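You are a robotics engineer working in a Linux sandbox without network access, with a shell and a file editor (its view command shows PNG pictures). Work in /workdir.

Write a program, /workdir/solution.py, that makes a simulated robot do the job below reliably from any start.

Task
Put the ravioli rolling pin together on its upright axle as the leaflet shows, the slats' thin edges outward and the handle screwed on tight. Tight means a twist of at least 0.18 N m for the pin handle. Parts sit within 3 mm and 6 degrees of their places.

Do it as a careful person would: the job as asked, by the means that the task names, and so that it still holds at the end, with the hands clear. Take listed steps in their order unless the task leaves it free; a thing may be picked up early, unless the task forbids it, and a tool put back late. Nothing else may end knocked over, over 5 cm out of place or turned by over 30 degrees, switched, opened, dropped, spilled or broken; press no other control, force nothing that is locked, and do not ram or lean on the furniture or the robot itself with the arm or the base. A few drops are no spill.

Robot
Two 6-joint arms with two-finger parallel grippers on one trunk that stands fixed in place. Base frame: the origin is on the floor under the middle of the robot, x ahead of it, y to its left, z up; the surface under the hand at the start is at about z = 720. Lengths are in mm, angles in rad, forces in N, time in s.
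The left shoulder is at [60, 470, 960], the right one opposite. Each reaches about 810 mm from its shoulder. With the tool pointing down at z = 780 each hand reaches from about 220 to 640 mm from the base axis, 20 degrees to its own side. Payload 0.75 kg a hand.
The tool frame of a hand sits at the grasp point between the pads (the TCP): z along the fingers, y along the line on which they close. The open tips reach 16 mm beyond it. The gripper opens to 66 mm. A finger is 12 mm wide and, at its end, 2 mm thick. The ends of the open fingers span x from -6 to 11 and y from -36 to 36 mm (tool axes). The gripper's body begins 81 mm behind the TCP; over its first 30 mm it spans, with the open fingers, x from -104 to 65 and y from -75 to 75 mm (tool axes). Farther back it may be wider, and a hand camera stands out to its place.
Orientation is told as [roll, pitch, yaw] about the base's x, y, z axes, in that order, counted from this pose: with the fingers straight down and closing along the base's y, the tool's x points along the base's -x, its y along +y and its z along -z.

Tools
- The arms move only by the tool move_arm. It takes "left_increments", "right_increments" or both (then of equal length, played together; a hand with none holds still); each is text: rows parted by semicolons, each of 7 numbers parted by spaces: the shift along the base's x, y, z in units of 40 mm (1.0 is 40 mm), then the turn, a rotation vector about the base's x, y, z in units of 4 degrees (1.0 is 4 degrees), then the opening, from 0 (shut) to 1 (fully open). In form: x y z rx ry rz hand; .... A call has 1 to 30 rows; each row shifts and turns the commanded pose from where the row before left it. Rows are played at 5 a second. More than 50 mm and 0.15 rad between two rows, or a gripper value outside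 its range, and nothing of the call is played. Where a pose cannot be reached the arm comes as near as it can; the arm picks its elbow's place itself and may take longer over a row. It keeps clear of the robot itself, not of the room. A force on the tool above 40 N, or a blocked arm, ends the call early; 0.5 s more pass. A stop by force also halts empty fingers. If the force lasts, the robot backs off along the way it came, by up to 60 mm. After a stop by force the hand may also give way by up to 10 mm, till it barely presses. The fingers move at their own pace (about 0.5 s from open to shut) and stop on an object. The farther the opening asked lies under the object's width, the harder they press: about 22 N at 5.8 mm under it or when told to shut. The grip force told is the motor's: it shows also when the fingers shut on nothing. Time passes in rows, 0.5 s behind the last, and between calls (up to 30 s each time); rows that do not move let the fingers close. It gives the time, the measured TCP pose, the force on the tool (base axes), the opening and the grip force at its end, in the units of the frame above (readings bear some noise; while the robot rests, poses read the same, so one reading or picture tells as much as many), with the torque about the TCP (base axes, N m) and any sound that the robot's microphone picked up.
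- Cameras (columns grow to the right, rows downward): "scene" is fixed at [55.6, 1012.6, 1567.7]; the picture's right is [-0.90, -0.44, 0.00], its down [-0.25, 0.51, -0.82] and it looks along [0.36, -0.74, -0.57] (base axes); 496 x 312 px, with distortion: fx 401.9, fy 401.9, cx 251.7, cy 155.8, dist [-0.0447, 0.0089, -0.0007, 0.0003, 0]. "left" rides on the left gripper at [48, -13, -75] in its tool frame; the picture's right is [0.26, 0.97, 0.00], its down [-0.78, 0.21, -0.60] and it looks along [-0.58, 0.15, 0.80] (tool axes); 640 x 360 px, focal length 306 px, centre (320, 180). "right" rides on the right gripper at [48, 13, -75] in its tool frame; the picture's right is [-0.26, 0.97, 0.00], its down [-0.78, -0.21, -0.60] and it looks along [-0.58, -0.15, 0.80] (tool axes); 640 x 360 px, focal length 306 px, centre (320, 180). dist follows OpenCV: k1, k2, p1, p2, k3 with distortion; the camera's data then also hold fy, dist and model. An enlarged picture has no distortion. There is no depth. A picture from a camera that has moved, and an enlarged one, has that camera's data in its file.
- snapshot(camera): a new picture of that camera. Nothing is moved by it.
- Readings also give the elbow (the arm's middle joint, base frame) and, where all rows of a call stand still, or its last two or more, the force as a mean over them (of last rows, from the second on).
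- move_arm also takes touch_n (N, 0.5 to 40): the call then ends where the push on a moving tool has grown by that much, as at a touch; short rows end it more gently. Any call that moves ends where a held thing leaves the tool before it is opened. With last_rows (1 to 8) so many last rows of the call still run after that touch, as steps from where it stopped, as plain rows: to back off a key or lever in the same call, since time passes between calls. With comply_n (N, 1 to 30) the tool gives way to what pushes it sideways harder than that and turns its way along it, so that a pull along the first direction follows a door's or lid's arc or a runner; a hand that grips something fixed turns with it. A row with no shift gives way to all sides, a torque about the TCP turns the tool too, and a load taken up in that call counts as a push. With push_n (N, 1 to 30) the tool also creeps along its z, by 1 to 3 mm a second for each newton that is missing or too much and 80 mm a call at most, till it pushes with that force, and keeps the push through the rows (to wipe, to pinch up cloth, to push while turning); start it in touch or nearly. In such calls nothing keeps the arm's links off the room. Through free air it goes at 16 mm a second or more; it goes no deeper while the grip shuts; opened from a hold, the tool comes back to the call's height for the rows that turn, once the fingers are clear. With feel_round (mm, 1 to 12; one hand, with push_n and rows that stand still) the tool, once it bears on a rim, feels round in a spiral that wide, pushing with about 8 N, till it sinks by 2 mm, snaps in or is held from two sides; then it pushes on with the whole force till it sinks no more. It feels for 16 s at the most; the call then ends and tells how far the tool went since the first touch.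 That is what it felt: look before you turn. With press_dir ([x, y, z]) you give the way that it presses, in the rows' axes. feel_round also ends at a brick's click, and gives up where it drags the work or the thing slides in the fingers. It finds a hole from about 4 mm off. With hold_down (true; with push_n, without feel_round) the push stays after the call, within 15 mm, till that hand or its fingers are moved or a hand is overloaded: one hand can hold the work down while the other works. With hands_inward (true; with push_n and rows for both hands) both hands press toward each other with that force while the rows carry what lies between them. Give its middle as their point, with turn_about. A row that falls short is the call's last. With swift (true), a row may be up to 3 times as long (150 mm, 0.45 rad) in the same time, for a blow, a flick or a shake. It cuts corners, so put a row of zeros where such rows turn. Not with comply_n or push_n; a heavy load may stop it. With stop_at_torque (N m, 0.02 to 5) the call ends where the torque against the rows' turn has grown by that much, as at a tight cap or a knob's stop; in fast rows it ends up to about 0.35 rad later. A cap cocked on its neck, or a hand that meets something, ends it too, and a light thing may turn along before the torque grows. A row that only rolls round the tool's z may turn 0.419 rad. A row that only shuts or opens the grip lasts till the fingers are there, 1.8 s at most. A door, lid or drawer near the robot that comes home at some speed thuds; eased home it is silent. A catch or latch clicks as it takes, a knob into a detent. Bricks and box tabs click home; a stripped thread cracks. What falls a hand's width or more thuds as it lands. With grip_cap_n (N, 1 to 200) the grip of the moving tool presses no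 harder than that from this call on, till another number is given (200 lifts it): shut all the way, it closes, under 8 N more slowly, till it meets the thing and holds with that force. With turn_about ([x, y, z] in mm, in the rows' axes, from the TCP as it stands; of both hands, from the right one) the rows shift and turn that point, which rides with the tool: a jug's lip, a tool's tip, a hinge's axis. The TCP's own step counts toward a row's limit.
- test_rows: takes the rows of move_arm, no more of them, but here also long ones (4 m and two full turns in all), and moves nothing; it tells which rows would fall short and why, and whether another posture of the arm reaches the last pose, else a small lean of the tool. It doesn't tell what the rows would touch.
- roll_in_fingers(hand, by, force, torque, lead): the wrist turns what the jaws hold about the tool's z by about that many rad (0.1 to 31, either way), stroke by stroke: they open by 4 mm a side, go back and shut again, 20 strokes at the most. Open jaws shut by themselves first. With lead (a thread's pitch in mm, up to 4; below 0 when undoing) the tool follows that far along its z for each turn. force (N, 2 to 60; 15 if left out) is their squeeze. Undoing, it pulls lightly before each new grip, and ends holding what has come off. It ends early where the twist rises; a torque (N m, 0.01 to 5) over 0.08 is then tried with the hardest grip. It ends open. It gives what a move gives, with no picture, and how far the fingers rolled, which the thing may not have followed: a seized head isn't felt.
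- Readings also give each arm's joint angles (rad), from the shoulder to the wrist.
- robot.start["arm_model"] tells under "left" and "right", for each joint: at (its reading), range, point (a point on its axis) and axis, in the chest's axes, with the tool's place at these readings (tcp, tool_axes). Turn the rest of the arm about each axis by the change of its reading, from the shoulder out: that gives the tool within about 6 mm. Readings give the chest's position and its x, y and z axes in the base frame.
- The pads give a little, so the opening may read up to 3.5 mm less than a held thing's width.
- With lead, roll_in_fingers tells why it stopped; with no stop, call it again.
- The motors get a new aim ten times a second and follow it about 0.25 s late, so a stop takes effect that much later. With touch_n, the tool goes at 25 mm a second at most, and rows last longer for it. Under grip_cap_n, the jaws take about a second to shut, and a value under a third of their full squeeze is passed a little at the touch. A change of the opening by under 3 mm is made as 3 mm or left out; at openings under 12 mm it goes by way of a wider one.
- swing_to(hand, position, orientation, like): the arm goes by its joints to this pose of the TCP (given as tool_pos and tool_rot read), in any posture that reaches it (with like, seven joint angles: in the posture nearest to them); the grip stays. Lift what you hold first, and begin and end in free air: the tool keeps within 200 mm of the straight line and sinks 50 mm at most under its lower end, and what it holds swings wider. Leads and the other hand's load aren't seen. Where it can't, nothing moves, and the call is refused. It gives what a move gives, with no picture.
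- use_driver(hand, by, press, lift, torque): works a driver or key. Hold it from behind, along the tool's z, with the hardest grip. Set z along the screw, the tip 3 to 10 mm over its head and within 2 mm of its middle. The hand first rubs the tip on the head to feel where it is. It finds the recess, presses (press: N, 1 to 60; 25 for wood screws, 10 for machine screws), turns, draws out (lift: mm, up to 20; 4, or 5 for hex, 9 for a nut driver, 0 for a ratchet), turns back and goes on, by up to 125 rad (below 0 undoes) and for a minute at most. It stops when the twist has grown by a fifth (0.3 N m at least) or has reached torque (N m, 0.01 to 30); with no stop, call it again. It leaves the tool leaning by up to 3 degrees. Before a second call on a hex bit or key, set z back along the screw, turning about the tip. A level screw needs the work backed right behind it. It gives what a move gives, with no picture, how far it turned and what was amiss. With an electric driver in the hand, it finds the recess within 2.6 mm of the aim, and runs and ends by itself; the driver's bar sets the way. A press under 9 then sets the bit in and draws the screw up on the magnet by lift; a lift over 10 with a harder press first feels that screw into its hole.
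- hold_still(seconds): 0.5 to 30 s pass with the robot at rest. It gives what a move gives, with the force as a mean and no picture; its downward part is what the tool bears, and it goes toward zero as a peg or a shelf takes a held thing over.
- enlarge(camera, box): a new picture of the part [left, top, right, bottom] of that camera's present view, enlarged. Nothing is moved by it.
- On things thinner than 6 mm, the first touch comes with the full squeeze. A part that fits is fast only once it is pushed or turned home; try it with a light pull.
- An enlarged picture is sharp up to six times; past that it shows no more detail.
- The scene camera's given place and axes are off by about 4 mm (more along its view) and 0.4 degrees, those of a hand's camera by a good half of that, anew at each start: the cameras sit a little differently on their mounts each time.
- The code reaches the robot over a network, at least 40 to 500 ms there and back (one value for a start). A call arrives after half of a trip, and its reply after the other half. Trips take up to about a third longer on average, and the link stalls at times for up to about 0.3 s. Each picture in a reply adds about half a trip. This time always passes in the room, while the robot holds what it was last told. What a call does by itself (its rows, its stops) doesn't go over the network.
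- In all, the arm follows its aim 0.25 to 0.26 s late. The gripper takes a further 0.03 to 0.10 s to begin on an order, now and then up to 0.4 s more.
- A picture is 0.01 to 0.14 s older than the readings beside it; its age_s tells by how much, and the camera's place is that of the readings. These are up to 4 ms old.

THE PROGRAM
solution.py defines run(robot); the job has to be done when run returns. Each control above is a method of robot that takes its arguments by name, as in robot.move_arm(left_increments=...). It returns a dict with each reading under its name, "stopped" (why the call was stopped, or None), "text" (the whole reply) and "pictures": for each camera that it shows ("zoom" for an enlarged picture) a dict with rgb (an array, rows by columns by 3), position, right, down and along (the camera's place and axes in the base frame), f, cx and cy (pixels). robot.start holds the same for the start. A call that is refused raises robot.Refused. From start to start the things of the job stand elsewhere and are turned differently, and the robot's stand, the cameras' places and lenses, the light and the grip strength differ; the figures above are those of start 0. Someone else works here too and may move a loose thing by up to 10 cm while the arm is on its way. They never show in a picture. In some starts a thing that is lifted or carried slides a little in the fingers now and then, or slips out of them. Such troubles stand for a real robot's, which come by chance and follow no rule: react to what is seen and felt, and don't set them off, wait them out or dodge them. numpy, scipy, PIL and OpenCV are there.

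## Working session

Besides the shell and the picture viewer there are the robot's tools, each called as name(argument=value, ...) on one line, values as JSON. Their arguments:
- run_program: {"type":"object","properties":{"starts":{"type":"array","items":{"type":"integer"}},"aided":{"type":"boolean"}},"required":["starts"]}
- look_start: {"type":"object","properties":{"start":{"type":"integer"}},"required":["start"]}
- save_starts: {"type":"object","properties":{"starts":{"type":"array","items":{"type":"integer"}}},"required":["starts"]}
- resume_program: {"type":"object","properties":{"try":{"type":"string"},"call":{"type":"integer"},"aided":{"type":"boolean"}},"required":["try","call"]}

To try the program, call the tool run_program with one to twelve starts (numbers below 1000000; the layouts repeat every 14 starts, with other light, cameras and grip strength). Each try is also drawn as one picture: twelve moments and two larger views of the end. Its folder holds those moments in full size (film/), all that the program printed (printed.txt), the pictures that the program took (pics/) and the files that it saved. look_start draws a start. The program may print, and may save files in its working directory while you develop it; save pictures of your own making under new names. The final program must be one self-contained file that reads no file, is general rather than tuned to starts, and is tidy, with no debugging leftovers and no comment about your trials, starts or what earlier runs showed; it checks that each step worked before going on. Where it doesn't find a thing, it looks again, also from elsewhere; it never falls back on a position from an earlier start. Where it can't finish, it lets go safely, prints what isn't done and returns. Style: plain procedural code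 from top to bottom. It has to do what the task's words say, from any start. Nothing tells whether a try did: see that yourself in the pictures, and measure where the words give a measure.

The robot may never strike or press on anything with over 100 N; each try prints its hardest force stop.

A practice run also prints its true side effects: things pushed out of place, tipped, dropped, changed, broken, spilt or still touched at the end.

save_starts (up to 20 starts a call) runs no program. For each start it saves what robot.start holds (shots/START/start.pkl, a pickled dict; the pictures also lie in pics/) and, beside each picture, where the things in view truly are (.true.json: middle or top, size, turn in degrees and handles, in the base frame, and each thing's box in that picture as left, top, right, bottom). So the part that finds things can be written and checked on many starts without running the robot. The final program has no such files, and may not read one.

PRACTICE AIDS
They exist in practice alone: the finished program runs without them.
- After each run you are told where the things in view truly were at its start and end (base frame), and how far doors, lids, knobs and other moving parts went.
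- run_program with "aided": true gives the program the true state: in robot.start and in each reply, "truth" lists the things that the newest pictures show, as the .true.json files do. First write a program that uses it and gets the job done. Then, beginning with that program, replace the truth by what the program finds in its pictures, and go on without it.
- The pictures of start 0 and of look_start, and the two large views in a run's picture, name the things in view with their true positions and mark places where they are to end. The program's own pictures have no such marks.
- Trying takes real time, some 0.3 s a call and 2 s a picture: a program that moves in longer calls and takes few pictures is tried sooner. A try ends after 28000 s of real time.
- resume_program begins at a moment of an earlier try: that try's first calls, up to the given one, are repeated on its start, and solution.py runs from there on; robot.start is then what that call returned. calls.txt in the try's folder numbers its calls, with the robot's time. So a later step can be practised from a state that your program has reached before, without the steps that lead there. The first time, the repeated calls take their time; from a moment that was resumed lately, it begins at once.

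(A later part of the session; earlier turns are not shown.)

run_program(starts=[28,29,30,31,32,33,34,35,36,37,38,39], aided=true)

```text
start 28: the program ran to its end; ended at 1687 s after 955 calls; force stops 0; side effects: none; picture: runs/029_start28/film.png
truly, at the start (base frame, mm): notched disc middle [578.0, -175.0, 724.0], turned 169.0 degrees; spacer sleeve middle [251.0, 324.0, 740.0], turned 158.0 degrees; notched disc middle [343.0, -106.0, 724.0], turned 101.0 degrees; spacer sleeve middle [562.0, 340.0, 740.0], turned -32.0 degrees; notched disc middle [329.0, -289.0, 724.0], turned -2.0 degrees; spacer sleeve middle [676.0, 269.0, 740.0], turned 97.0 degrees; notched disc middle [476.0, -106.0, 724.0], turned -47.0 degrees; long slat middle [477.0, 208.0, 804.0], turned 180.0 degrees; long slat middle [533.0, 208.0, 804.0], turned 180.0 degrees; long slat middle [477.0, 152.0, 804.0], turned 180.0 degrees; long slat middle [533.0, 152.0, 804.0], turned 180.0 degrees; end collar middle [670.0, 118.0, 724.0], turned 34.0 degrees; pin handle middle [351.0, 142.0, 734.0], turned 177.0 degrees; slat holder middle [505.0, 180.0, 747.0], turned -90.0 degrees; pin axle middle [535.0, 20.0, 859.0], turned -90.0 degrees
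truly, at the end (base frame, mm): notched disc middle [535.0, 20.0, 964.0], turned 179.0 degrees; notched disc middle [535.0, 20.0, 820.0], turned 180.0 degrees; notched disc middle [535.0, 20.0, 916.0], turned -90.0 degrees; spacer sleeve middle [535.0, 20.0, 940.0], turned 68.0 degrees; notched disc middle [535.0, 20.0, 868.0], turned 0.0 degrees; long slat middle [512.0, 20.0, 892.0], turned 180.0 degrees; long slat middle [535.0, -2.0, 892.0], turned -90.0 degrees; end collar middle [535.0, 20.0, 972.0], turned 7.0 degrees; pin handle middle [535.0, 20.0, 1016.0], turned 127.0 degrees
The pin is together; its handle is tight at 0.28 N m.
[951 1679s]   obs r handle placed True share 0.88 232 [-0.4 -0.5  0.1] [0.1 0.  0.7]
[951 1679s] handle lift [True, True] 0.24 dis[0,1,0] sle[0,1,1] dis[-1,1,0] dis[0,1,0] sle[0,1,1] dis[0,1,0] sla[1,2,0] sla[0,1,0] sla[0,1,0] sla[0,2,0] col[0,1,-1] han[0,2,0] axl[-1,1,0] hol[0,2,0]
[955 1687s] cpu 96.88

start 29: the program ran to its end; ended at 1518 s after 950 calls; force stops 0; side effects: none; picture: runs/029_start29/film.png
truly, at the start (base frame, mm): notched disc middle [391.0, 98.0, 724.0], turned 46.0 degrees; spacer sleeve middle [343.0, 391.0, 740.0], turned -31.0 degrees; notched disc middle [555.0, -200.0, 724.0], turned 17.0 degrees; spacer sleeve middle [337.0, 176.0, 740.0], turned -109.0 degrees; notched disc middle [448.0, -110.0, 724.0], turned 158.0 degrees; spacer sleeve middle [628.0, 177.0, 740.0], turned 146.0 degrees; notched disc middle [289.0, -7.0, 724.0], turned 142.0 degrees; long slat middle [485.0, 195.0, 804.0], turned 179.0 degrees; long slat middle [541.0, 195.0, 804.0], turned 179.0 degrees; long slat middle [484.0, 139.0, 804.0], turned 179.0 degrees; long slat middle [540.0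, 139.0, 804.0], turned 179.0 degrees; end collar middle [540.0, 390.0, 724.0], turned -14.0 degrees; pin handle middle [471.0, 291.0, 734.0], turned 139.0 degrees; pin axle middle [535.0, 20.0, 859.0], turned -90.0 degrees; slat holder middle [512.0, 167.0, 747.0], turned -91.0 degrees
truly, at the end (base frame, mm): notched disc middle [535.0, 20.0, 820.0], turned -1.0 degrees; notched disc middle [535.0, 20.0, 964.0], turned 88.0 degrees; notched disc middle [535.0, 20.0, 916.0], turned -91.0 degrees; spacer sleeve middle [535.0, 20.0, 940.0], turned -154.0 degrees; notched disc middle [535.0, 20.0, 868.0], turned 179.0 degrees; long slat middle [513.0, 20.0, 892.0], turned 178.0 degrees; long slat middle [536.0, 42.0, 892.0], turned 88.0 degrees; long slat middle [535.0, -2.0, 892.0], turned -92.0 degrees; long slat middle [558.0, 20.0, 892.0], turned -1.0 degrees; end collar middle [535.0, 20.0, 972.0], turned -56.0 degrees; pin handle middle [535.0, 20.0, 1016.0], turned 115.0 degrees
The pin is together; its handle is tight at 0.33 N m.
[946 1511s]   obs r handle placed True share 0.85 323 [-0.5 -0.4 -0.5] [-0.1  0.2  0.4]
[946 1511s] handle lift [True, True] 0.54 dis[-2,7,0] sle[-1,7,1] dis[-1,7,0] sle[-2,7,0] dis[-2,7,0] sle[-1,7,1] dis[-2,7,0] sla[-3,6,0] sla[-4,7,0] sla[0,7,0] sla[-2,8,0] col[-1,7,-1] han[-1,7,0] axl[-2,6,0] hol[-3,6,0]
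[950 1518s] cpu 94.27

start 30: the program ran to its end; ended at 1376 s after 852 calls; force stops 0; side effects: none; picture: runs/029_start30/film.png
truly, at the start (base frame, mm): notched disc middle [365.0, -265.0, 724.0], turned -75.0 degrees; spacer sleeve middle [587.0, 435.0, 740.0], turned -13.0 degrees; notched disc middle [359.0, 43.0, 724.0], turned 146.0 degrees; spacer sleeve middle [357.0, 135.0, 740.0], turned -157.0 degrees; notched disc middle [496.0, -71.0, 724.0], turned 28.0 degrees; spacer sleeve middle [614.0, 169.0, 740.0], turned 51.0 degrees; notched disc middle [627.0, 264.0, 724.0], turned -132.0 degrees; long slat middle [450.0, 300.0, 804.0], turned 165.0 degrees; long slat middle [504.0, 285.0, 804.0], turned 165.0 degrees; long slat middle [435.0, 246.0, 804.0], turned 165.0 degrees; long slat middle [489.0, 231.0, 804.0], turned 165.0 degrees; end collar middle [509.0, 409.0, 724.0], turned 148.0 degrees; pin handle middle [368.0, 493.0, 734.0], turned -169.0 degrees; pin axle middle [535.0, 70.0, 859.0], turned -90.0 degrees; slat holder middle [470.0, 265.0, 747.0], turned -105.0 degrees
truly, at the end (base frame, mm): notched disc middle [535.0, 70.0, 964.0], turned -91.0 degrees; spacer sleeve middle [535.0, 70.0, 892.0], turned -58.0 degrees; notched disc middle [535.0, 70.0, 820.0], turned -90.0 degrees; spacer sleeve middle [535.0, 70.0, 844.0], turned 170.0 degrees; notched disc middle [535.0, 70.0, 916.0], turned -1.0 degrees; spacer sleeve middle [535.0, 70.0, 940.0], turned 103.0 degrees; notched disc middle [535.0, 70.0, 868.0], turned -90.0 degrees; long slat middle [535.0, 48.0, 892.0], turned -90.0 degrees; long slat middle [512.0, 70.0, 892.0], turned 179.0 degrees; long slat middle [535.0, 92.0, 892.0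], turned 89.0 degrees; long slat middle [557.0, 70.0, 892.0], turned -1.0 degrees; end collar middle [535.0, 70.0, 972.0], turned -167.0 degrees; pin handle middle [535.0, 70.0, 1016.0], turned 27.0 degrees
The pin is together; its handle is tight at 0.25 N m.
[848 1369s]   obs r handle placed True share 0.96 269 [ 0.   0.  -0.2] [-0.  -0.  -0.4]
[848 1369s] handle lift [True, True] 0.79 dis[-2,2,1] sle[-2,2,2] dis[-3,3,1] sle[-3,2,2] dis[-2,2,1] sle[-2,2,2] dis[-2,2,1] sla[-2,2,1] sla[-2,3,1] sla[-2,3,1] sla[-3,2,1] col[-2,2,0] han[-2,2,1] axl[-3,3,1] hol[-5,3,-1]
[852 1376s] cpu 76.68

start 31: the program ran to its end; ended at 1581 s after 948 calls; force stops 0; side effects: none; picture: runs/029_start31/film.png
truly, at the start (base frame, mm): notched disc middle [316.0, 22.0, 724.0], turned 140.0 degrees; spacer sleeve middle [468.0, 148.0, 740.0], turned -7.0 degrees; notched disc middle [495.0, -99.0, 724.0], turned 27.0 degrees; spacer sleeve middle [434.0, 199.0, 740.0], turned 72.0 degrees; notched disc middle [385.0, -330.0, 724.0], turned -64.0 degrees; spacer sleeve middle [311.0, 215.0, 740.0], turned 178.0 degrees; notched disc middle [509.0, -194.0, 724.0], turned 99.0 degrees; long slat middle [546.0, 218.0, 804.0], turned 159.0 degrees; long slat middle [599.0, 199.0, 804.0], turned 159.0 degrees; long slat middle [527.0, 166.0, 804.0], turned 159.0 degrees; long slat middle [579.0, 146.0, 804.0], turned 159.0 degrees; end collar middle [498.0, 461.0, 724.0], turned 133.0 degrees; pin handle middle [613.0, 349.0, 734.0], turned -43.0 degrees; pin axle middle [535.0, 20.0, 859.0], turned -90.0 degrees; slat holder middle [563.0, 182.0, 747.0], turned -111.0 degrees
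truly, at the end (base frame, mm): notched disc middle [535.0, 20.0, 820.0], turned -179.0 degrees; spacer sleeve middle [535.0, 20.0, 940.0], turned -85.0 degrees; notched disc middle [535.0, 20.0, 868.0], turned 91.0 degrees; notched disc middle [535.0, 20.0, 964.0], turned 0.0 degrees; notched disc middle [535.0, 20.0, 916.0], turned -179.0 degrees; long slat middle [512.0, 20.0, 892.0], turned -179.0 degrees; long slat middle [558.0, 20.0, 892.0], turned 1.0 degrees; long slat middle [536.0, -2.0, 892.0], turned -89.0 degrees; long slat middle [535.0, 42.0, 892.0], turned 91.0 degrees; end collar middle [535.0, 20.0, 972.0], turned 83.0 degrees; pin handle middle [535.0, 20.0, 1016.0], turned 125.0 degrees
The pin is together; its handle is tight at 0.21 N m.
[943 1572s]   obs r handle placed True share 0.97 242 [-0.1 -0.2  0.1] [ 0.1 -0.   0.1]
[943 1572s] handle lift [True, True] 0.33 dis[4,2,-1] sle[5,2,1] dis[4,2,0] sle[4,2,0] dis[4,2,0] sle[5,2,0] dis[4,1,0] sla[5,2,0] sla[3,2,0] sla[3,1,0] sla[4,2,0] col[5,2,-1] han[5,1,-1] axl[4,2,0] hol[3,2,0]
[948 1581s] cpu 87.00

start 32: the program ran to its end; ended at 1234 s after 794 calls; force stops 0; side effects: none; picture: runs/029_start32/film.png
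truly, at the start (base frame, mm): notched disc middle [378.0, 134.0, 724.0], turned -108.0 degrees; spacer sleeve middle [454.0, 332.0, 740.0], turned 3.0 degrees; notched disc middle [306.0, -89.0, 724.0], turned 80.0 degrees; spacer sleeve middle [612.0, 372.0, 740.0], turned 21.0 degrees; notched disc middle [533.0, -130.0, 724.0], turned -179.0 degrees; spacer sleeve middle [261.0, 213.0, 740.0], turned 9.0 degrees; notched disc middle [401.0, -200.0, 724.0], turned 162.0 degrees; long slat middle [504.0, 219.0, 804.0], turned -172.0 degrees; long slat middle [559.0, 228.0, 804.0], turned -172.0 degrees; long slat middle [512.0, 164.0, 804.0], turned -172.0 degrees; long slat middle [567.0, 172.0, 804.0], turned -172.0 degrees; end collar middle [411.0, -8.0, 724.0], turned -1.0 degrees; pin handle middle [294.0, 305.0, 734.0], turned -14.0 degrees; pin axle middle [535.0, 20.0, 859.0], turned -90.0 degrees; slat holder middle [536.0, 196.0, 747.0], turned -82.0 degrees
truly, at the end (base frame, mm): notched disc middle [535.0, 20.0, 820.0], turned -178.0 degrees; spacer sleeve middle [535.0, 20.0, 892.0], turned 64.0 degrees; notched disc middle [535.0, 20.0, 868.0], turned 91.0 degrees; spacer sleeve middle [535.0, 20.0, 940.0], turned -75.0 degrees; notched disc middle [535.0, 20.0, 964.0], turned -89.0 degrees; spacer sleeve middle [535.0, 20.0, 844.0], turned -93.0 degrees; notched disc middle [535.0, 20.0, 916.0], turned -89.0 degrees; long slat middle [513.0, 19.0, 892.0], turned -179.0 degrees; long slat middle [536.0, -2.0, 892.0], turned -89.0 degrees; long slat middle [557.0, 20.0, 892.0], turned 1.0 degrees; end collar middle [535.0, 20.0, 972.0], turned 68.0 degrees; pin handle middle [535.0, 20.0, 1016.0], turned 142.0 degrees
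The pin is together; its handle is tight at 0.19 N m.
[790 1228s]   obs r handle placed True share 0.82 273 [-0.4 -0.4 -0.4] [-0.2  0.1  0.3]
[790 1228s] handle lift [True, True] 0.70 dis[2,0,0] sle[3,0,1] dis[2,0,0] sle[3,0,1] dis[3,0,0] sle[3,0,1] dis[3,0,0] sla[2,1,0] sla[3,0,0] sla[2,0,0] sla[3,0,0] col[3,0,0] han[3,0,0] axl[2,0,0] hol[2,1,0]
[794 1234s] cpu 75.79

start 33: the program ran to its end; ended at 1898 s after 1259 calls; force stops 0; side effects: none; picture: runs/029_start33/film.png
truly, at the start (base frame, mm): notched disc middle [309.0, -32.0, 724.0], turned 175.0 degrees; spacer sleeve middle [315.0, 126.0, 740.0], turned 166.0 degrees; notched disc middle [421.0, -16.0, 724.0], turned -26.0 degrees; spacer sleeve middle [631.0, 328.0, 740.0], turned 124.0 degrees; notched disc middle [460.0, -269.0, 724.0], turned -140.0 degrees; spacer sleeve middle [607.0, 415.0, 740.0], turned 1.0 degrees; notched disc middle [451.0, -119.0, 724.0], turned 105.0 degrees; long slat middle [465.0, 189.0, 804.0], turned 170.0 degrees; long slat middle [520.0, 180.0, 804.0], turned 170.0 degrees; long slat middle [455.0, 134.0, 804.0], turned 170.0 degrees; long slat middle [511.0, 124.0, 804.0], turned 170.0 degrees; end collar middle [506.0, 339.0, 724.0], turned 118.0 degrees; pin handle middle [627.0, 148.0, 734.0], turned -40.0 degrees; pin axle middle [535.0, 20.0, 859.0], turned -90.0 degrees; slat holder middle [488.0, 157.0, 747.0], turned -100.0 degrees
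truly, at the end (base frame, mm): notched disc middle [535.0, 20.0, 820.0], turned -91.0 degrees; spacer sleeve middle [535.0, 20.0, 844.0], turned -80.0 degrees; notched disc middle [535.0, 20.0, 868.0], turned -91.0 degrees; spacer sleeve middle [535.0, 20.0, 940.0], turned 30.0 degrees; notched disc middle [535.0, 20.0, 964.0], turned 178.0 degrees; spacer sleeve middle [535.0, 20.0, 892.0], turned 47.0 degrees; notched disc middle [535.0, 20.0, 916.0], turned 179.0 degrees; long slat middle [513.0, 20.0, 892.0], turned 178.0 degrees; long slat middle [558.0, 19.0, 892.0], turned -2.0 degrees; long slat middle [535.0, -2.0, 892.0], turned -92.0 degrees; long slat middle [536.0, 42.0, 892.0], turned 88.0 degrees; end collar middle [535.0, 20.0, 972.0], turned 35.0 degrees; pin handle middle [535.0, 20.0, 1016.0], turned 145.0 degrees
The pin is together; its handle is tight at 0.34 N m.
[1255 1892s]   obs r handle placed True share 0.90 337 [ 0.4 -0.6 -0.1] [-0.  -0.1 -0.2]
[1255 1892s] handle lift [True, True] 0.49 dis[7,7,0] sle[7,7,1] dis[7,7,0] sle[8,7,1] dis[8,8,0] sle[8,7,1] dis[7,7,0] sla[7,8,1] sla[6,8,0] sla[7,7,0] sla[7,8,0] col[8,7,0] han[8,7,0] axl[6,7,0] hol[4,7,0]
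[1259 1898s] cpu 114.48

start 34: the program ran to its end; ended at 1375 s after 926 calls; force stops 0; side effects: none; picture: runs/029_start34/film.png
truly, at the start (base frame, mm): notched disc middle [316.0, -98.0, 724.0], turned 18.0 degrees; spacer sleeve middle [605.0, 344.0, 740.0], turned 46.0 degrees; notched disc middle [402.0, -17.0, 724.0], turned -179.0 degrees; spacer sleeve middle [609.0, 190.0, 740.0], turned 19.0 degrees; notched disc middle [688.0, -168.0, 724.0], turned -77.0 degrees; spacer sleeve middle [365.0, 204.0, 740.0], turned -105.0 degrees; notched disc middle [527.0, -130.0, 724.0], turned -49.0 degrees; long slat middle [453.0, 168.0, 804.0], turned -171.0 degrees; long slat middle [508.0, 176.0, 804.0], turned -171.0 degrees; long slat middle [461.0, 112.0, 804.0], turned -171.0 degrees; long slat middle [517.0, 121.0, 804.0], turned -171.0 degrees; end collar middle [624.0, 85.0, 724.0], turned -88.0 degrees; pin handle middle [322.0, 103.0, 734.0], turned 95.0 degrees; slat holder middle [485.0, 144.0, 747.0], turned -81.0 degrees; pin axle middle [535.0, 20.0, 859.0], turned -90.0 degrees
truly, at the end (base frame, mm): notched disc middle [535.0, 20.0, 868.0], turned 90.0 degrees; spacer sleeve middle [535.0, 20.0, 892.0], turned 15.0 degrees; notched disc middle [535.0, 20.0, 820.0], turned 180.0 degrees; spacer sleeve middle [535.0, 20.0, 940.0], turned 55.0 degrees; notched disc middle [535.0, 20.0, 964.0], turned 89.0 degrees; spacer sleeve middle [535.0, 20.0, 844.0], turned 15.0 degrees; notched disc middle [535.0, 20.0, 916.0], turned 90.0 degrees; long slat middle [535.0, 42.0, 892.0], turned 89.0 degrees; long slat middle [513.0, 20.0, 892.0], turned 180.0 degrees; long slat middle [535.0, -2.0, 892.0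], turned -90.0 degrees; long slat middle [557.0, 20.0, 892.0], turned -1.0 degrees; end collar middle [535.0, 20.0, 972.0], turned -108.0 degrees; pin handle middle [535.0, 20.0, 1016.0], turned 121.0 degrees
The pin is together; its handle is tight at 0.34 N m.
[922 1369s]   obs r handle placed True share 0.94 267 [ 0.1  0.1 -0.3] [-0.1  0.2 -0.7]
[922 1369s] handle lift [True, True] 0.92 dis[1,-5,0] sle[1,-5,1] dis[0,-5,0] sle[1,-5,1] dis[1,-5,0] sle[1,-5,1] dis[1,-5,0] sla[1,-5,0] sla[1,-4,0] sla[1,-5,0] sla[1,-6,0] col[1,-5,-1] han[1,-6,0] axl[0,-5,0] hol[1,-3,0]
[926 1375s] cpu 90.31

start 35: the program ran to its end; ended at 1569 s after 1019 calls; force stops 0; side effects: none; picture: runs/029_start35/film.png
truly, at the start (base frame, mm): notched disc middle [600.0, -309.0, 724.0], turned -70.0 degrees; spacer sleeve middle [560.0, 552.0, 740.0], turned 6.0 degrees; notched disc middle [343.0, 64.0, 724.0], turned -105.0 degrees; spacer sleeve middle [562.0, 383.0, 740.0], turned -161.0 degrees; notched disc middle [345.0, -59.0, 724.0], turned 104.0 degrees; spacer sleeve middle [526.0, 444.0, 740.0], turned 144.0 degrees; notched disc middle [427.0, -175.0, 724.0], turned 45.0 degrees; long slat middle [555.0, 305.0, 804.0], turned 159.0 degrees; long slat middle [607.0, 284.0, 804.0], turned 159.0 degrees; long slat middle [535.0, 252.0, 804.0], turned 159.0 degrees; long slat middle [587.0, 232.0, 804.0], turned 159.0 degrees; end collar middle [300.0, 213.0, 724.0], turned -143.0 degrees; pin handle middle [420.0, 191.0, 734.0], turned -155.0 degrees; pin axle middle [535.0, 70.0, 859.0], turned -90.0 degrees; slat holder middle [571.0, 268.0, 747.0], turned -111.0 degrees
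truly, at the end (base frame, mm): notched disc middle [535.0, 70.0, 964.0], turned -91.0 degrees; spacer sleeve middle [535.0, 70.0, 940.0], turned -142.0 degrees; notched disc middle [535.0, 70.0, 820.0], turned 0.0 degrees; spacer sleeve middle [535.0, 70.0, 844.0], turned -92.0 degrees; notched disc middle [535.0, 70.0, 868.0], turned 179.0 degrees; spacer sleeve middle [535.0, 70.0, 892.0], turned 145.0 degrees; notched disc middle [535.0, 70.0, 916.0], turned 179.0 degrees; long slat middle [557.0, 70.0, 892.0], turned -1.0 degrees; long slat middle [512.0, 70.0, 892.0], turned 179.0 degrees; long slat middle [535.0, 92.0, 892.0], turned 89.0 degrees; long slat middle [535.0, 48.0, 892.0], turned -91.0 degrees; end collar middle [535.0, 70.0, 972.0], turned 39.0 degrees; pin handle middle [535.0, 70.0, 1016.0], turned 114.0 degrees
The pin is together; its handle is tight at 0.22 N m.
[1015 1562s]   obs r handle placed True share 0.92 267 [-0.3 -0.3 -0.4] [-0.   0.1  0.1]
[1015 1562s] handle lift [True, True] 0.78 dis[-7,10,1] sle[-7,10,2] dis[-7,10,1] sle[-7,9,2] dis[-7,10,1] sle[-7,10,2] dis[-7,10,1] sla[-7,10,1] sla[-6,10,1] sla[-7,10,1] sla[-7,10,1] col[-7,10,0] han[-7,11,1] axl[-6,9,1] hol[-8,10,0]
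[1019 1569s] cpu 111.61

start 36: the program ran to its end; ended at 1664 s after 977 calls; force stops 0; side effects: none; picture: runs/029_start36/film.png
truly, at the start (base frame, mm): notched disc middle [363.0, -234.0, 724.0], turned 46.0 degrees; spacer sleeve middle [438.0, 105.0, 740.0], turned -133.0 degrees; notched disc middle [481.0, -100.0, 724.0], turned -96.0 degrees; spacer sleeve middle [389.0, 322.0, 740.0], turned 76.0 degrees; notched disc middle [614.0, -311.0, 724.0], turned 171.0 degrees; spacer sleeve middle [501.0, 305.0, 740.0], turned -69.0 degrees; notched disc middle [628.0, -96.0, 724.0], turned -81.0 degrees; long slat middle [466.0, 224.0, 804.0], turned 180.0 degrees; long slat middle [522.0, 224.0, 804.0], turned 180.0 degrees; long slat middle [466.0, 168.0, 804.0], turned 180.0 degrees; long slat middle [522.0, 168.0, 804.0], turned 180.0 degrees; end collar middle [628.0, 107.0, 724.0], turned -32.0 degrees; pin handle middle [470.0, 477.0, 734.0], turned -60.0 degrees; slat holder middle [494.0, 196.0, 747.0], turned -90.0 degrees; pin axle middle [535.0, 20.0, 859.0], turned -90.0 degrees
truly, at the end (base frame, mm): notched disc middle [535.0, 20.0, 868.0], turned 91.0 degrees; spacer sleeve middle [535.0, 20.0, 940.0], turned 150.0 degrees; notched disc middle [535.0, 20.0, 820.0], turned 0.0 degrees; spacer sleeve middle [535.0, 20.0, 892.0], turned -140.0 degrees; notched disc middle [535.0, 20.0, 916.0], turned -180.0 degrees; spacer sleeve middle [535.0, 20.0, 844.0], turned 31.0 degrees; notched disc middle [535.0, 20.0, 964.0], turned -90.0 degrees; long slat middle [558.0, 20.0, 892.0], turned 0.0 degrees; long slat middle [513.0, 20.0, 892.0], turned -180.0 degrees; long slat middle [535.0, 42.0, 892.0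], turned 90.0 degrees; long slat middle [535.0, -2.0, 892.0], turned -90.0 degrees; end collar middle [535.0, 20.0, 972.0], turned -70.0 degrees; pin handle middle [535.0, 20.0, 1016.0], turned 113.0 degrees
The pin is together; its handle is tight at 0.19 N m.
[973 1657s]   obs r handle placed True share 0.92 327 [-0.4 -0.6 -0.2] [ 0.  -0.1  0.4]
[973 1657s] handle lift [True, True] 0.50 dis[3,-6,0] sle[3,-6,1] dis[2,-6,0] sle[3,-6,1] dis[3,-6,0] sle[3,-6,1] dis[3,-6,1] sla[2,-6,1] sla[3,-6,1] sla[3,-6,1] sla[3,-6,1] col[3,-6,0] han[3,-6,1] axl[3,-6,1] hol[6,-4,-1]
[977 1664s] cpu 91.02

start 37: the program ran to its end; ended at 1962 s after 1155 calls; force stops 0; side effects: none; picture: runs/029_start37/film.png
truly, at the start (base frame, mm): notched disc middle [374.0, -37.0, 724.0], turned 179.0 degrees; spacer sleeve middle [385.0, 118.0, 740.0], turned -138.0 degrees; notched disc middle [524.0, -314.0, 724.0], turned -144.0 degrees; spacer sleeve middle [527.0, 366.0, 740.0], turned 164.0 degrees; notched disc middle [365.0, -207.0, 724.0], turned -65.0 degrees; spacer sleeve middle [646.0, 355.0, 740.0], turned 0.0 degrees; notched disc middle [578.0, -125.0, 724.0], turned -97.0 degrees; long slat middle [522.0, 206.0, 804.0], turned 143.0 degrees; long slat middle [566.0, 172.0, 804.0], turned 143.0 degrees; long slat middle [488.0, 161.0, 804.0], turned 143.0 degrees; long slat middle [533.0, 127.0, 804.0], turned 143.0 degrees; end collar middle [392.0, 285.0, 724.0], turned -15.0 degrees; pin handle middle [548.0, 281.0, 734.0], turned 174.0 degrees; pin axle middle [535.0, 20.0, 859.0], turned -90.0 degrees; slat holder middle [527.0, 166.0, 747.0], turned -127.0 degrees
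truly, at the end (base frame, mm): notched disc middle [535.0, 20.0, 820.0], turned 180.0 degrees; spacer sleeve middle [535.0, 20.0, 940.0], turned 143.0 degrees; notched disc middle [535.0, 20.0, 916.0], turned 180.0 degrees; notched disc middle [535.0, 20.0, 868.0], turned -90.0 degrees; spacer sleeve middle [535.0, 20.0, 892.0], turned -16.0 degrees; notched disc middle [535.0, 20.0, 964.0], turned -1.0 degrees; long slat middle [512.0, 20.0, 892.0], turned 180.0 degrees; long slat middle [535.0, -2.0, 892.0], turned -90.0 degrees; long slat middle [535.0, 42.0, 892.0], turned 90.0 degrees; long slat middle [557.0, 20.0, 892.0], turned -1.0 degrees; end collar middle [535.0, 20.0, 972.0], turned -90.0 degrees; pin handle middle [535.0, 20.0, 1016.0], turned 115.0 degrees
The pin is together; its handle is tight at 0.26 N m.
[1150 1952s]   obs r handle placed True share 0.97 246 [ 0.   0.1 -0.4] [ 0.1  0.  -0.1]
[1150 1952s] handle lift [True, True] 0.89 dis[-2,2,0] sle[-2,2,1] dis[-2,2,0] sle[-2,2,1] dis[-2,2,0] sle[-2,1,1] dis[-2,2,0] sla[-1,2,0] sla[-2,2,0] sla[-2,2,0] sla[-2,2,0] col[-2,2,-1] han[-2,1,0] axl[-2,2,0] hol[-2,3,0]
[1155 1962s] cpu 103.67

start 38: the program ran to its end; ended at 1572 s after 968 calls; force stops 0; side effects: none; picture: runs/029_start38/film.png
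truly, at the start (base frame, mm): notched disc middle [423.0, -240.0, 724.0], turned -176.0 degrees; spacer sleeve middle [475.0, 340.0, 740.0], turned 27.0 degrees; notched disc middle [634.0, -253.0, 724.0], turned -37.0 degrees; spacer sleeve middle [387.0, 254.0, 740.0], turned -43.0 degrees; notched disc middle [349.0, -58.0, 724.0], turned -156.0 degrees; spacer sleeve middle [617.0, 458.0, 740.0], turned 77.0 degrees; notched disc middle [358.0, 47.0, 724.0], turned 30.0 degrees; long slat middle [482.0, 230.0, 804.0], turned 177.0 degrees; long slat middle [538.0, 227.0, 804.0], turned 177.0 degrees; long slat middle [479.0, 174.0, 804.0], turned 177.0 degrees; long slat middle [535.0, 171.0, 804.0], turned 177.0 degrees; end collar middle [634.0, 134.0, 724.0], turned 116.0 degrees; pin handle middle [561.0, 368.0, 734.0], turned -153.0 degrees; pin axle middle [535.0, 20.0, 859.0], turned -90.0 degrees; slat holder middle [508.0, 201.0, 747.0], turned -93.0 degrees
truly, at the end (base frame, mm): notched disc middle [535.0, 20.0, 916.0], turned 89.0 degrees; spacer sleeve middle [535.0, 20.0, 892.0], turned -46.0 degrees; notched disc middle [535.0, 20.0, 964.0], turned -91.0 degrees; spacer sleeve middle [535.0, 20.0, 940.0], turned -48.0 degrees; notched disc middle [535.0, 20.0, 868.0], turned -90.0 degrees; spacer sleeve middle [535.0, 20.0, 844.0], turned 131.0 degrees; notched disc middle [535.0, 20.0, 820.0], turned 90.0 degrees; long slat middle [513.0, 20.0, 892.0], turned 179.0 degrees; long slat middle [535.0, 43.0, 892.0], turned 89.0 degrees; long slat middle [557.0, 20.0, 892.0], turned -1.0 degrees; long slat middle [535.0, -2.0, 892.0], turned -90.0 degrees; end collar middle [535.0, 20.0, 972.0], turned 140.0 degrees; pin handle middle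 [535.0, 20.0, 1016.0], turned 119.0 degrees
The pin is together; its handle is tight at 0.42 N m.
[964 1566s]   obs r handle placed True share 0.92 259 [-0.1 -0.  -0.4] [-0.1  0.1 -0.4]
[964 1566s] handle lift [True, True] 1.09 dis[-9,2,0] sle[-9,1,0] dis[-9,1,0] sle[-9,1,1] dis[-8,2,0] sle[-9,2,1] dis[-9,2,0] sla[-8,2,0] sla[-8,1,0] sla[-8,2,0] sla[-8,2,0] col[-9,1,-1] han[-9,1,0] axl[-8,2,0] hol[-10,3,-1]
[968 1572s] cpu 92.49

start 39: the program ran to its end; ended at 1555 s after 981 calls; force stops 0; side effects: none; picture: runs/029_start39/film.png
truly, at the start (base frame, mm): notched disc middle [392.0, -107.0, 724.0], turned -36.0 degrees; spacer sleeve middle [670.0, 127.0, 740.0], turned 22.0 degrees; notched disc middle [580.0, -34.0, 724.0], turned 29.0 degrees; spacer sleeve middle [481.0, 493.0, 740.0], turned -98.0 degrees; notched disc middle [399.0, 86.0, 724.0], turned -165.0 degrees; spacer sleeve middle [412.0, 220.0, 740.0], turned -86.0 degrees; notched disc middle [234.0, -153.0, 724.0], turned -26.0 degrees; long slat middle [477.0, 258.0, 804.0], turned -180.0 degrees; long slat middle [533.0, 258.0, 804.0], turned -180.0 degrees; long slat middle [477.0, 202.0, 804.0], turned -180.0 degrees; long slat middle [533.0, 202.0, 804.0], turned -180.0 degrees; end collar middle [631.0, 376.0, 724.0], turned -34.0 degrees; pin handle middle [621.0, 246.0, 734.0], turned 28.0 degrees; pin axle middle [535.0, 70.0, 859.0], turned -90.0 degrees; slat holder middle [505.0, 230.0, 747.0], turned -90.0 degrees
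truly, at the end (base frame, mm): notched disc middle [535.0, 70.0, 868.0], turned 0.0 degrees; spacer sleeve middle [535.0, 70.0, 940.0], turned 58.0 degrees; notched disc middle [535.0, 70.0, 964.0], turned -2.0 degrees; spacer sleeve middle [535.0, 70.0, 844.0], turned 8.0 degrees; notched disc middle [535.0, 70.0, 820.0], turned -179.0 degrees; spacer sleeve middle [535.0, 70.0, 892.0], turned -111.0 degrees; notched disc middle [535.0, 70.0, 916.0], turned -1.0 degrees; long slat middle [512.0, 70.0, 892.0], turned 179.0 degrees; long slat middle [535.0, 48.0, 892.0], turned -91.0 degrees; end collar middle [535.0, 70.0, 972.0], turned 1.0 degrees; pin handle middle [535.0, 70.0, 1016.0], turned 108.0 degrees
The pin is together; its handle is tight at 0.33 N m.
[977 1548s]   obs r handle placed True share 0.88 268 [ 0.1  0.  -0.2] [-0.1 -0.   0.2]
[977 1548s] handle lift [True, True] 1.04 dis[1,-5,0] sle[2,-5,1] dis[2,-5,1] sle[1,-5,1] dis[1,-5,0] sle[2,-5,1] dis[1,-5,0] sla[3,-4,0] sla[1,-6,0] sla[1,-6,0] sla[3,-6,0] col[2,-6,0] han[1,-5,1] axl[2,-5,0] hol[3,-3,0]
[981 1555s] cpu 108.49
```

```bash
cd /workdir && for d in runs/029_start*; do echo "== $d"; grep -h 'TROUBLE\|NOTE\|REFUSED\|STOPPED\|find_turn\|search_axle\|dragged\|Traceback' $d/say.txt | cut -c1-200; done; cat dev/t31.py; cat dev/t22.py
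```

```text
== runs/029_start28
[278 439s] STOPPED swing_to stopped (left hand): the held thing left the tool; the commanded pose is now the measured one
[278 439s] NOTE swing_to ['heard thud', 'stopped (left hand) the held thing left the tool; the commanded pose is now the ']
[278 439s] TROUBLE the disc slipped out of the fingers
[284 447s] TROUBLE the disc is not to be seen on the axle
[417 655s] STOPPED swing_to stopped (right hand): the held thing left the tool; the commanded pose is now the measured one
[417 655s] NOTE swing_to ['stopped (right hand) the held thing left the tool; the commanded pose is now the ']
[417 655s] TROUBLE the disc slipped out of the fingers
== runs/029_start29
[277 398s] dragged [-31.4  21.4  -0.1] [-24.8  15.    9.2] 0 dis[-2,5,0] sle[-1,5,1] dis[-1,5,0] sle[-2,5,1] dis[-1,6,1] sle[-2,6,0] dis[-1,5,0] sla[-3,6,-1] sla[-2,5,-1] sla[-3,4,-1] sla[-2,5,0] col[
[739 1063s] REFUSED swing_to it found no way there; nothing moved
== runs/029_start30
[734 1051s] TROUBLE the handle is not to be seen in the fingers
== runs/029_start31
[446 652s] dragged [-32.6  19.   -0.1] [-27.8  16.7   8.6] 0 dis[5,2,0] sle[5,2,1] dis[5,2,1] sle[5,2,1] dis[5,3,1] sle[5,2,1] dis[5,2,1] sla[4,-1,-1] sla[5,0,-1] sla[3,-1,-1] sla[5,-2,-1] col[3,3,0] 
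[733 1097s] REFUSED swing_to it found no way there; nothing moved
== runs/029_start32
== runs/029_start33
[312 426s] STOPPED swing_to stopped (right hand): the held thing left the tool; the commanded pose is now the measured one
[312 426s] NOTE swing_to ['stopped (right hand) the held thing left the tool; the commanded pose is now the ']
[312 426s] TROUBLE the disc slipped out of the fingers
[410 548s] TROUBLE the disc won't go down the axle
[485 641s] TROUBLE the disc won't go down the axle
[505 664s] TROUBLE the disc is not to be seen in the fingers
[619 815s] TROUBLE the disc won't go down the axle
[670 881s] dragged [-31.   22.5   0. ] [-21.8  21.5   9.2] 0 dis[5,6,1] sle[5,6,2] dis[5,7,1] sle[5,6,2] dis[5,6,1] sle[6,6,2] dis[5,6,1] sla[2,4,0] sla[4,6,0] sla[4,4,0] sla[5,5,0] col[1,7,0] han[4,8
[1064 1460s] STOPPED move_arm stopped in row 6 (left hand): the held thing left the tool; the commanded pose is now the measured one
[1064 1460s] NOTE move_arm ['stopped in row 6 (left hand) the held thing left the tool; the commanded pose is now the ']
[1064 1460s] TROUBLE the collar slipped out of the fingers
== runs/029_start34
[194 259s] TROUBLE the disc is not where it was
[419 543s] dragged [-29.6  23.7  -0.1] [-21.3  17.8   8.8] 0 dis[0,-4,0] sle[0,-5,1] dis[0,-5,0] sle[0,-4,1] dis[0,-5,0] sle[0,-5,1] dis[0,-5,0] sla[0,-4,0] sla[2,-4,-1] sla[0,-5,0] sla[1,-5,0] col[1,
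[836 1107s] REFUSED swing_to it found no way there; nothing moved
== runs/029_start35
[35 46s] TROUBLE the cameras don't agree on the axle
[87 114s] REFUSED swing_to it found no way there; nothing moved
[246 343s] STOPPED swing_to stopped (right hand): the held thing left the tool; the commanded pose is now the measured one
[246 343s] NOTE swing_to ['stopped (right hand) the held thing left the tool; the commanded pose is now the ']
[246 343s] TROUBLE the disc slipped out of the fingers
[422 578s] dragged [-35.1  14.   -0.1] [-26.5  14.8   8.8] 0 dis[-7,9,1] sle[-7,10,1] dis[-7,10,0] sle[-7,9,1] dis[-7,10,0] sle[-7,9,1] dis[-7,9,0] sla[-10,9,0] sla[-10,9,0] sla[-11,7,0] sla[-10,8,0] 
[646 899s] TROUBLE the slat is not where it was
== runs/029_start36
[471 701s] dragged [-31.9  20.8  -0. ] [-26.1  14.7   8.6] 0 dis[3,-6,0] sle[3,-6,1] dis[3,-5,0] sle[2,-6,1] dis[3,-6,0] sle[3,-6,1] dis[3,-6,0] sla[4,-5,-1] sla[5,-6,-1] sla[4,-5,-1] sla[5,-5,0] col[
[766 1167s] REFUSED swing_to it found no way there; nothing moved
== runs/029_start37
[231 357s] TROUBLE the disc is not where it was
[371 562s] STOPPED swing_to stopped (right hand): the held thing left the tool; the commanded pose is now the measured one
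[371 562s] NOTE swing_to ['stopped (right hand) the held thing left the tool; the commanded pose is now the ']
[371 562s] TROUBLE the disc slipped out of the fingers
[443 669s] dragged [ 0.3  0.5 21.6] [ 3.1  3.3 22.1] 0 dis[-3,3,0] sle[-2,3,0] dis[-3,2,0] sle[-2,3,1] sle[-3,3,1] dis[-3,2,1] sla[-6,0,0] sla[-1,14,0] sla[8,-8,0] sla[16,7,0] col[-4,3,0] han[-3,3,-1]
[563 863s] dragged [ 4.5 -2.  17.2] [ 1.6 -6.9 13. ] 0 dis[-3,2,0] sle[-3,3,1] dis[-3,3,0] sle[-3,3,1] dis[-3,3,0] sle[-3,3,1] dis[-3,3,0] sla[-3,3,0] sla[-3,3,-1] sla[-3,0,-1] sla[-2,1,-1] col[-4,3,0
[677 1053s] dragged [-1.8  5.5 11. ] [ 3.1 -4.4 13.2] 0 dis[-2,2,0] sle[-2,3,1] dis[-3,3,0] sle[-2,3,1] dis[-2,3,0] sle[-3,4,1] dis[-2,3,0] sla[-2,3,0] sla[-2,3,-1] sla[-3,3,0] sla[-1,2,0] col[-4,3,0]
[685 1066s] TROUBLE the left arm can't reach
[709 1105s] dragged [-35.1  23.9 -11.5] [-28.2  22.5  -0.3] 0 dis[-2,2,0] sle[-3,3,1] dis[-3,3,0] sle[-2,2,1] dis[-3,3,0] sle[-2,4,1] dis[-3,3,0] sla[-2,2,0] sla[-2,6,-1] sla[-3,3,0] sla[-15,13,0] col
[717 1118s] TROUBLE the left arm can't reach
[855 1341s] TROUBLE the slat jams in the holder
== runs/029_start38
[420 605s] dragged [-32.1  20.   -0.2] [-26.1  21.9   8. ] 0 dis[-8,3,1] sle[-8,4,1] dis[-8,3,1] sle[-8,4,1] dis[-8,3,0] sle[-8,3,1] dis[-9,3,0] sla[-11,2,-1] sla[-10,3,0] sla[-10,2,-1] sla[-8,3,-1] c
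[530 769s] REFUSED swing_to it found no way there; nothing moved
[862 1266s] REFUSED swing_to it found no way there; nothing moved
== runs/029_start39
[286 408s] dragged [-33.4  18.2  -0. ] [-27.5  21.9   8.8] 0 dis[1,-4,0] sle[3,-6,0] dis[1,-5,0] sle[1,-5,1] dis[1,-4,0] sle[1,-4,1] dis[1,-4,0] sla[3,-5,-1] sla[4,-5,0] sla[3,-5,0] sla[4,-5,0] col[4,
[292 416s] TROUBLE the sleeve is not where it was
[366 514s] STOPPED move_arm stopped in row 1 (right hand): the held thing left the tool; the commanded pose is now the measured one
[366 514s] NOTE move_arm ['stopped in row 1 (right hand) the held thing left the tool; the commanded pose is now the ']
[366 514s] TROUBLE the disc slipped out of the fingers
[436 605s] STOPPED move_arm stopped in row 8 (left hand): the held thing left the tool; the commanded pose is now the measured one
[436 605s] NOTE move_arm ['stopped in row 8 (left hand) the held thing left the tool; the commanded pose is now the ']
[436 605s] TROUBLE the slat slipped out of the fingers
[730 1034s] REFUSED swing_to it found no way there; nothing moved
[887 1259s] REFUSED swing_to it found no way there; nothing moved
import pickle,sys,re,numpy as np,glob
run=sys.argv[1]
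for s in sys.argv[2:]:
    d='/workdir/runs/%s_start%s/'%(run,s); log={l[0]:l for l in pickle.load(open(d+'log.pkl','rb'))}
    L=[l for l in open(d+'say.txt') if '] stroke' in l]; prev=None; tot=0; out=[]
    for l in L:
        n=int(re.match(r'\[(\d+)',l).group(1)); r=log[n][3]; T=r.get('truth') or []
        h=[t for t in T if t['name']=='pin handle']; p=[t for t in T if t['name']=='notched disc']
        if not h or not p: out.append('?'); continue
        p=max(p,key=lambda t:t['centre'][2]); rel=h[0]['yaw']-p['yaw']
        dd=0 if prev is None else (rel-prev+180)%360-180; prev=rel; tot+=dd
        w=l.split('] stroke')[1].split()
        out.append('%.0f(%s,%s g%s f%.0f z%.1f)'%(dd,w[2],w[3],w[1][:4],r['left_grasp_force'],h[0]['centre'][2]))
    print(s,'total %.0f'%tot,' '.join(out[:3]),'...',' '.join(out[22:]))
import pickle,sys,numpy as np
run=sys.argv[1]
for s in sys.argv[2:]:
    log=pickle.load(open(f'runs/{run}_start{s}/log.pkl','rb')); last=None; o=[]
    for n,name,k,r in log:
        for t in r.get('truth') or []:
            if t['name']=='slat holder':
                v=np.r_[t['centre'],t['yaw'],t['tilt']]
                if last is None or abs(v-last).max()>=1.5 or v[4]!=last[4]: o.append('%d:%s'%(n,','.join('%d'%x for x in v))); last=v
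    print(s,' '.join(o[:22]))
```

```bash
cd /workdir && for d in runs/029_start*; do echo "== $d"; grep -h 'twists\|\] notches' $d/say.txt | cut -c1-220; done; ls runs/029_start32 | grep -v '^v0' ; cat runs/029_start32/printed.txt | tail -5
```

```text
== runs/029_start28
[540 850s] notches 0 [-1 -1  3 -1]
[627 999s] notches 0 [-1  3  2 -1]
[729 1169s] notches 0 [ 3  3  3 -1]
[806 1299s] notches 0 [3 3 3 3]
[940 1664s] twists 26.20 [ 5.  8.  7.  6.  9.  5.  9.  6.  7.  9.  5.  8.  9.  6. 11.  7.  8.  7.  8. 10.  8.  3.  6. 20. 29. 28. 26.]
== runs/029_start29
[507 718s] notches 1 [-2 -2  4 -1]
[583 834s] notches 0 [-1  3  2 -1]
[691 993s] notches 0 [ 3  2  3 -1]
[798 1150s] notches 0 [3 3 3 3]
[935 1497s] twists 26.75 [11.  8.  7. 10.  2.  9.  7.  9.  9.  5.  6.  3.  8.  5. 11.  7.  9. 11. 10. 12.  9. 11.  8. 25. 37. 32. 31.]
== runs/029_start30
[481 686s] notches 0 [-1 -1  3  3]
[558 801s] notches 0 [-1  3  3  3]
[655 943s] notches 0 [3 3 3 3]
[678 976s] notches 0 [3 3 3 3]
[837 1355s] twists 26.35 [ 4.  3.  4.  7.  7.  4.  3.  5.  5.  3.  4. -3.  4.  6.  4.  4.  1.  6.  3.  4.  6.  2.  4. 12. 24. 24. 28. 23.]
== runs/029_start31
[525 775s] notches 0 [-1 -1  3 -1]
[622 928s] notches 0 [-1  3  3 -1]
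[696 1043s] notches 0 [ 3  3  3 -1]
[796 1196s] notches 0 [3 3 3 3]
[932 1557s] twists 26.17 [ 4.  3. -2.  5.  6.  2.  4.  5.  3.  2.  4. -0. -1.  8. -2.  4.  3.  0.  0.  1. -0.  3. -3.  6. 19. 22. 22. 20.]
== runs/029_start32
[422 549s] notches 0 [-1 -1  3 -1]
[499 658s] notches 0 [-1  3  2 -1]
[579 771s] notches 0 [ 3  3  3 -1]
[652 874s] notches 0 [3 3 3 3]
[780 1216s] twists 26.01 [ 7.  6.  4. 10.  6.  6.  6.  4.  6.  6.  5.  6.  6.  5.  6.  5.  5.  5.  3. -0.  3.  7.  3. 12. 18. 17. 20. 13.]
== runs/029_start33
[745 991s] notches 0 [-1 -1  3 -1]
[836 1124s] notches 0 [-1  3  2 -1]
[927 1261s] notches 0 [ 3  2  3 -1]
[1050 1438s] notches 0 [3 3 3 3]
[1243 1878s] twists 26.14 [ 5.  2.  8.  3.  6.  7.  7.  6.  7.  7.  7.  6.  4.  6.  2.  5.  4.  5.  8.  8.  6.  3.  5. 11. 28. 36. 34. 30.]
== runs/029_start34
[508 665s] notches 0 [-1 -1  3 -1]
[597 790s] notches 0 [-1  3  3 -1]
[682 906s] notches 0 [ 3  3  3 -1]
[775 1033s] notches 1 [2 4 4 4]
[910 1355s] twists 26.62 [ 4.  8.  2.  8. 10.  6.  7.  7.  7.  7.  7.  4.  4.  6.  6.  7.  9.  6.  5.  8.  6.  9.  5. 19. 39. 34. 30.]
== runs/029_start35
[527 729s] notches 0 [-1 -1  3 -1]
[634 882s] notches 0 [-1  3  3 -1]
[771 1065s] notches 0 [ 3  3  3 -1]
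[870 1208s] notches 0 [3 3 3 3]
[1004 1549s] twists 25.99 [ 3.  4.  6.  6.  9.  6.  1.  7.  9.  6.  4.  7.  5. -2. 10.  9.  1.  5.  9.  5.  9. -1. -1. 11. 28. 18. 19.  8.]
== runs/029_start36
[548 827s] notches 0 [-1 -1  3 -1]
[646 979s] notches 0 [-1  3  3 -1]
[732 1116s] notches 0 [ 3  3  3 -1]
[818 1252s] notches 0 [3 3 3 3]
[962 1641s] twists 26.52 [ 6.  7.  4.  8.  3.  4.  8.  6.  4.  6.  8.  5.  5.  0.  6.  6.  9.  4.  5.  6.  5.  4.  7. 16. 17. 18. 17. 23.]
== runs/029_start37
[536 816s] notches 0 [-1 -1  3 -1]
[651 1009s] notches 0 [-1  3  2 -1]
[823 1288s] notches 0 [ 3  3  3 -1]
[991 1552s] notches 0 [3 3 3 3]
[1139 1938s] twists 27.72 [ 9.  8.  6. 10. 10. 14.  9.  8. 13.  9. 10.  9. 10. 11. 12. 10. 14. 12. 15.  8. 12.  6.  3. 20. 29. 26. 24. 23.]
== runs/029_start38
[495 719s] notches 1 [-2 -2  4 -1]
[579 849s] notches 0 [-1  3  3 -1]
[594 869s] notches 0 [-1  3  3 -1]
[702 1033s] notches 0 [ 3  2  3 -1]
[803 1185s] notches 0 [3 3 3 3]
[953 1551s] twists 24.88 [ 2.  6.  7. 10.  5. 10.  8.  9.  6.  6.  8.  5.  7.  8. 10. 10. 12. 10. 10. 11.  9.  5. 10. 16. 40. 42. 44.]
== runs/029_start39
[627 881s] notches 0 [-1 -1  3  3]
[705 1000s] notches 0 [-1  3  3  3]
[796 1132s] notches 0 [3 3 3 3]
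[826 1177s] notches 0 [3 3 3 3]
[965 1533s] twists 26.72 [-2.  2.  7.  3.  2. -1.  4.  5.  4. -3.  2.  6.  8.  6.  2.  7.  3.  7.  3.  2.  4.  5.  9. 13. 30. 32. 36.]
calls.txt
film
film.png
log.pkl
pics
printed.txt
say.txt
solution.py
state_part1.pkl
state_part10.pkl
state_part11.pkl
state_part12.pkl
state_part13.pkl
state_part2.pkl
state_part3.pkl
state_part4.pkl
state_part5.pkl
state_part6.pkl
state_part7.pkl
state_part8.pkl
state_part9.pkl
state_surveyed.pkl
The pin is together; its handle is tight at 0.19 N m.
[790 1228s]   obs r handle placed True share 0.82 273 [-0.4 -0.4 -0.4] [-0.2  0.1  0.3]
[790 1228s] handle lift [True, True] 0.70 dis[2,0,0] sle[3,0,1] dis[2,0,0] sle[3,0,1] dis[3,0,0] sle[3,0,1] dis[3,0,0] sla[2,1,0] sla[3,0,0] sla[2,0,0] sla[3,0,0] col[3,0,0] han[3,0,0] axl[2,0,0] hol[2,1,0]
[794 1234s] cpu 75.79
```

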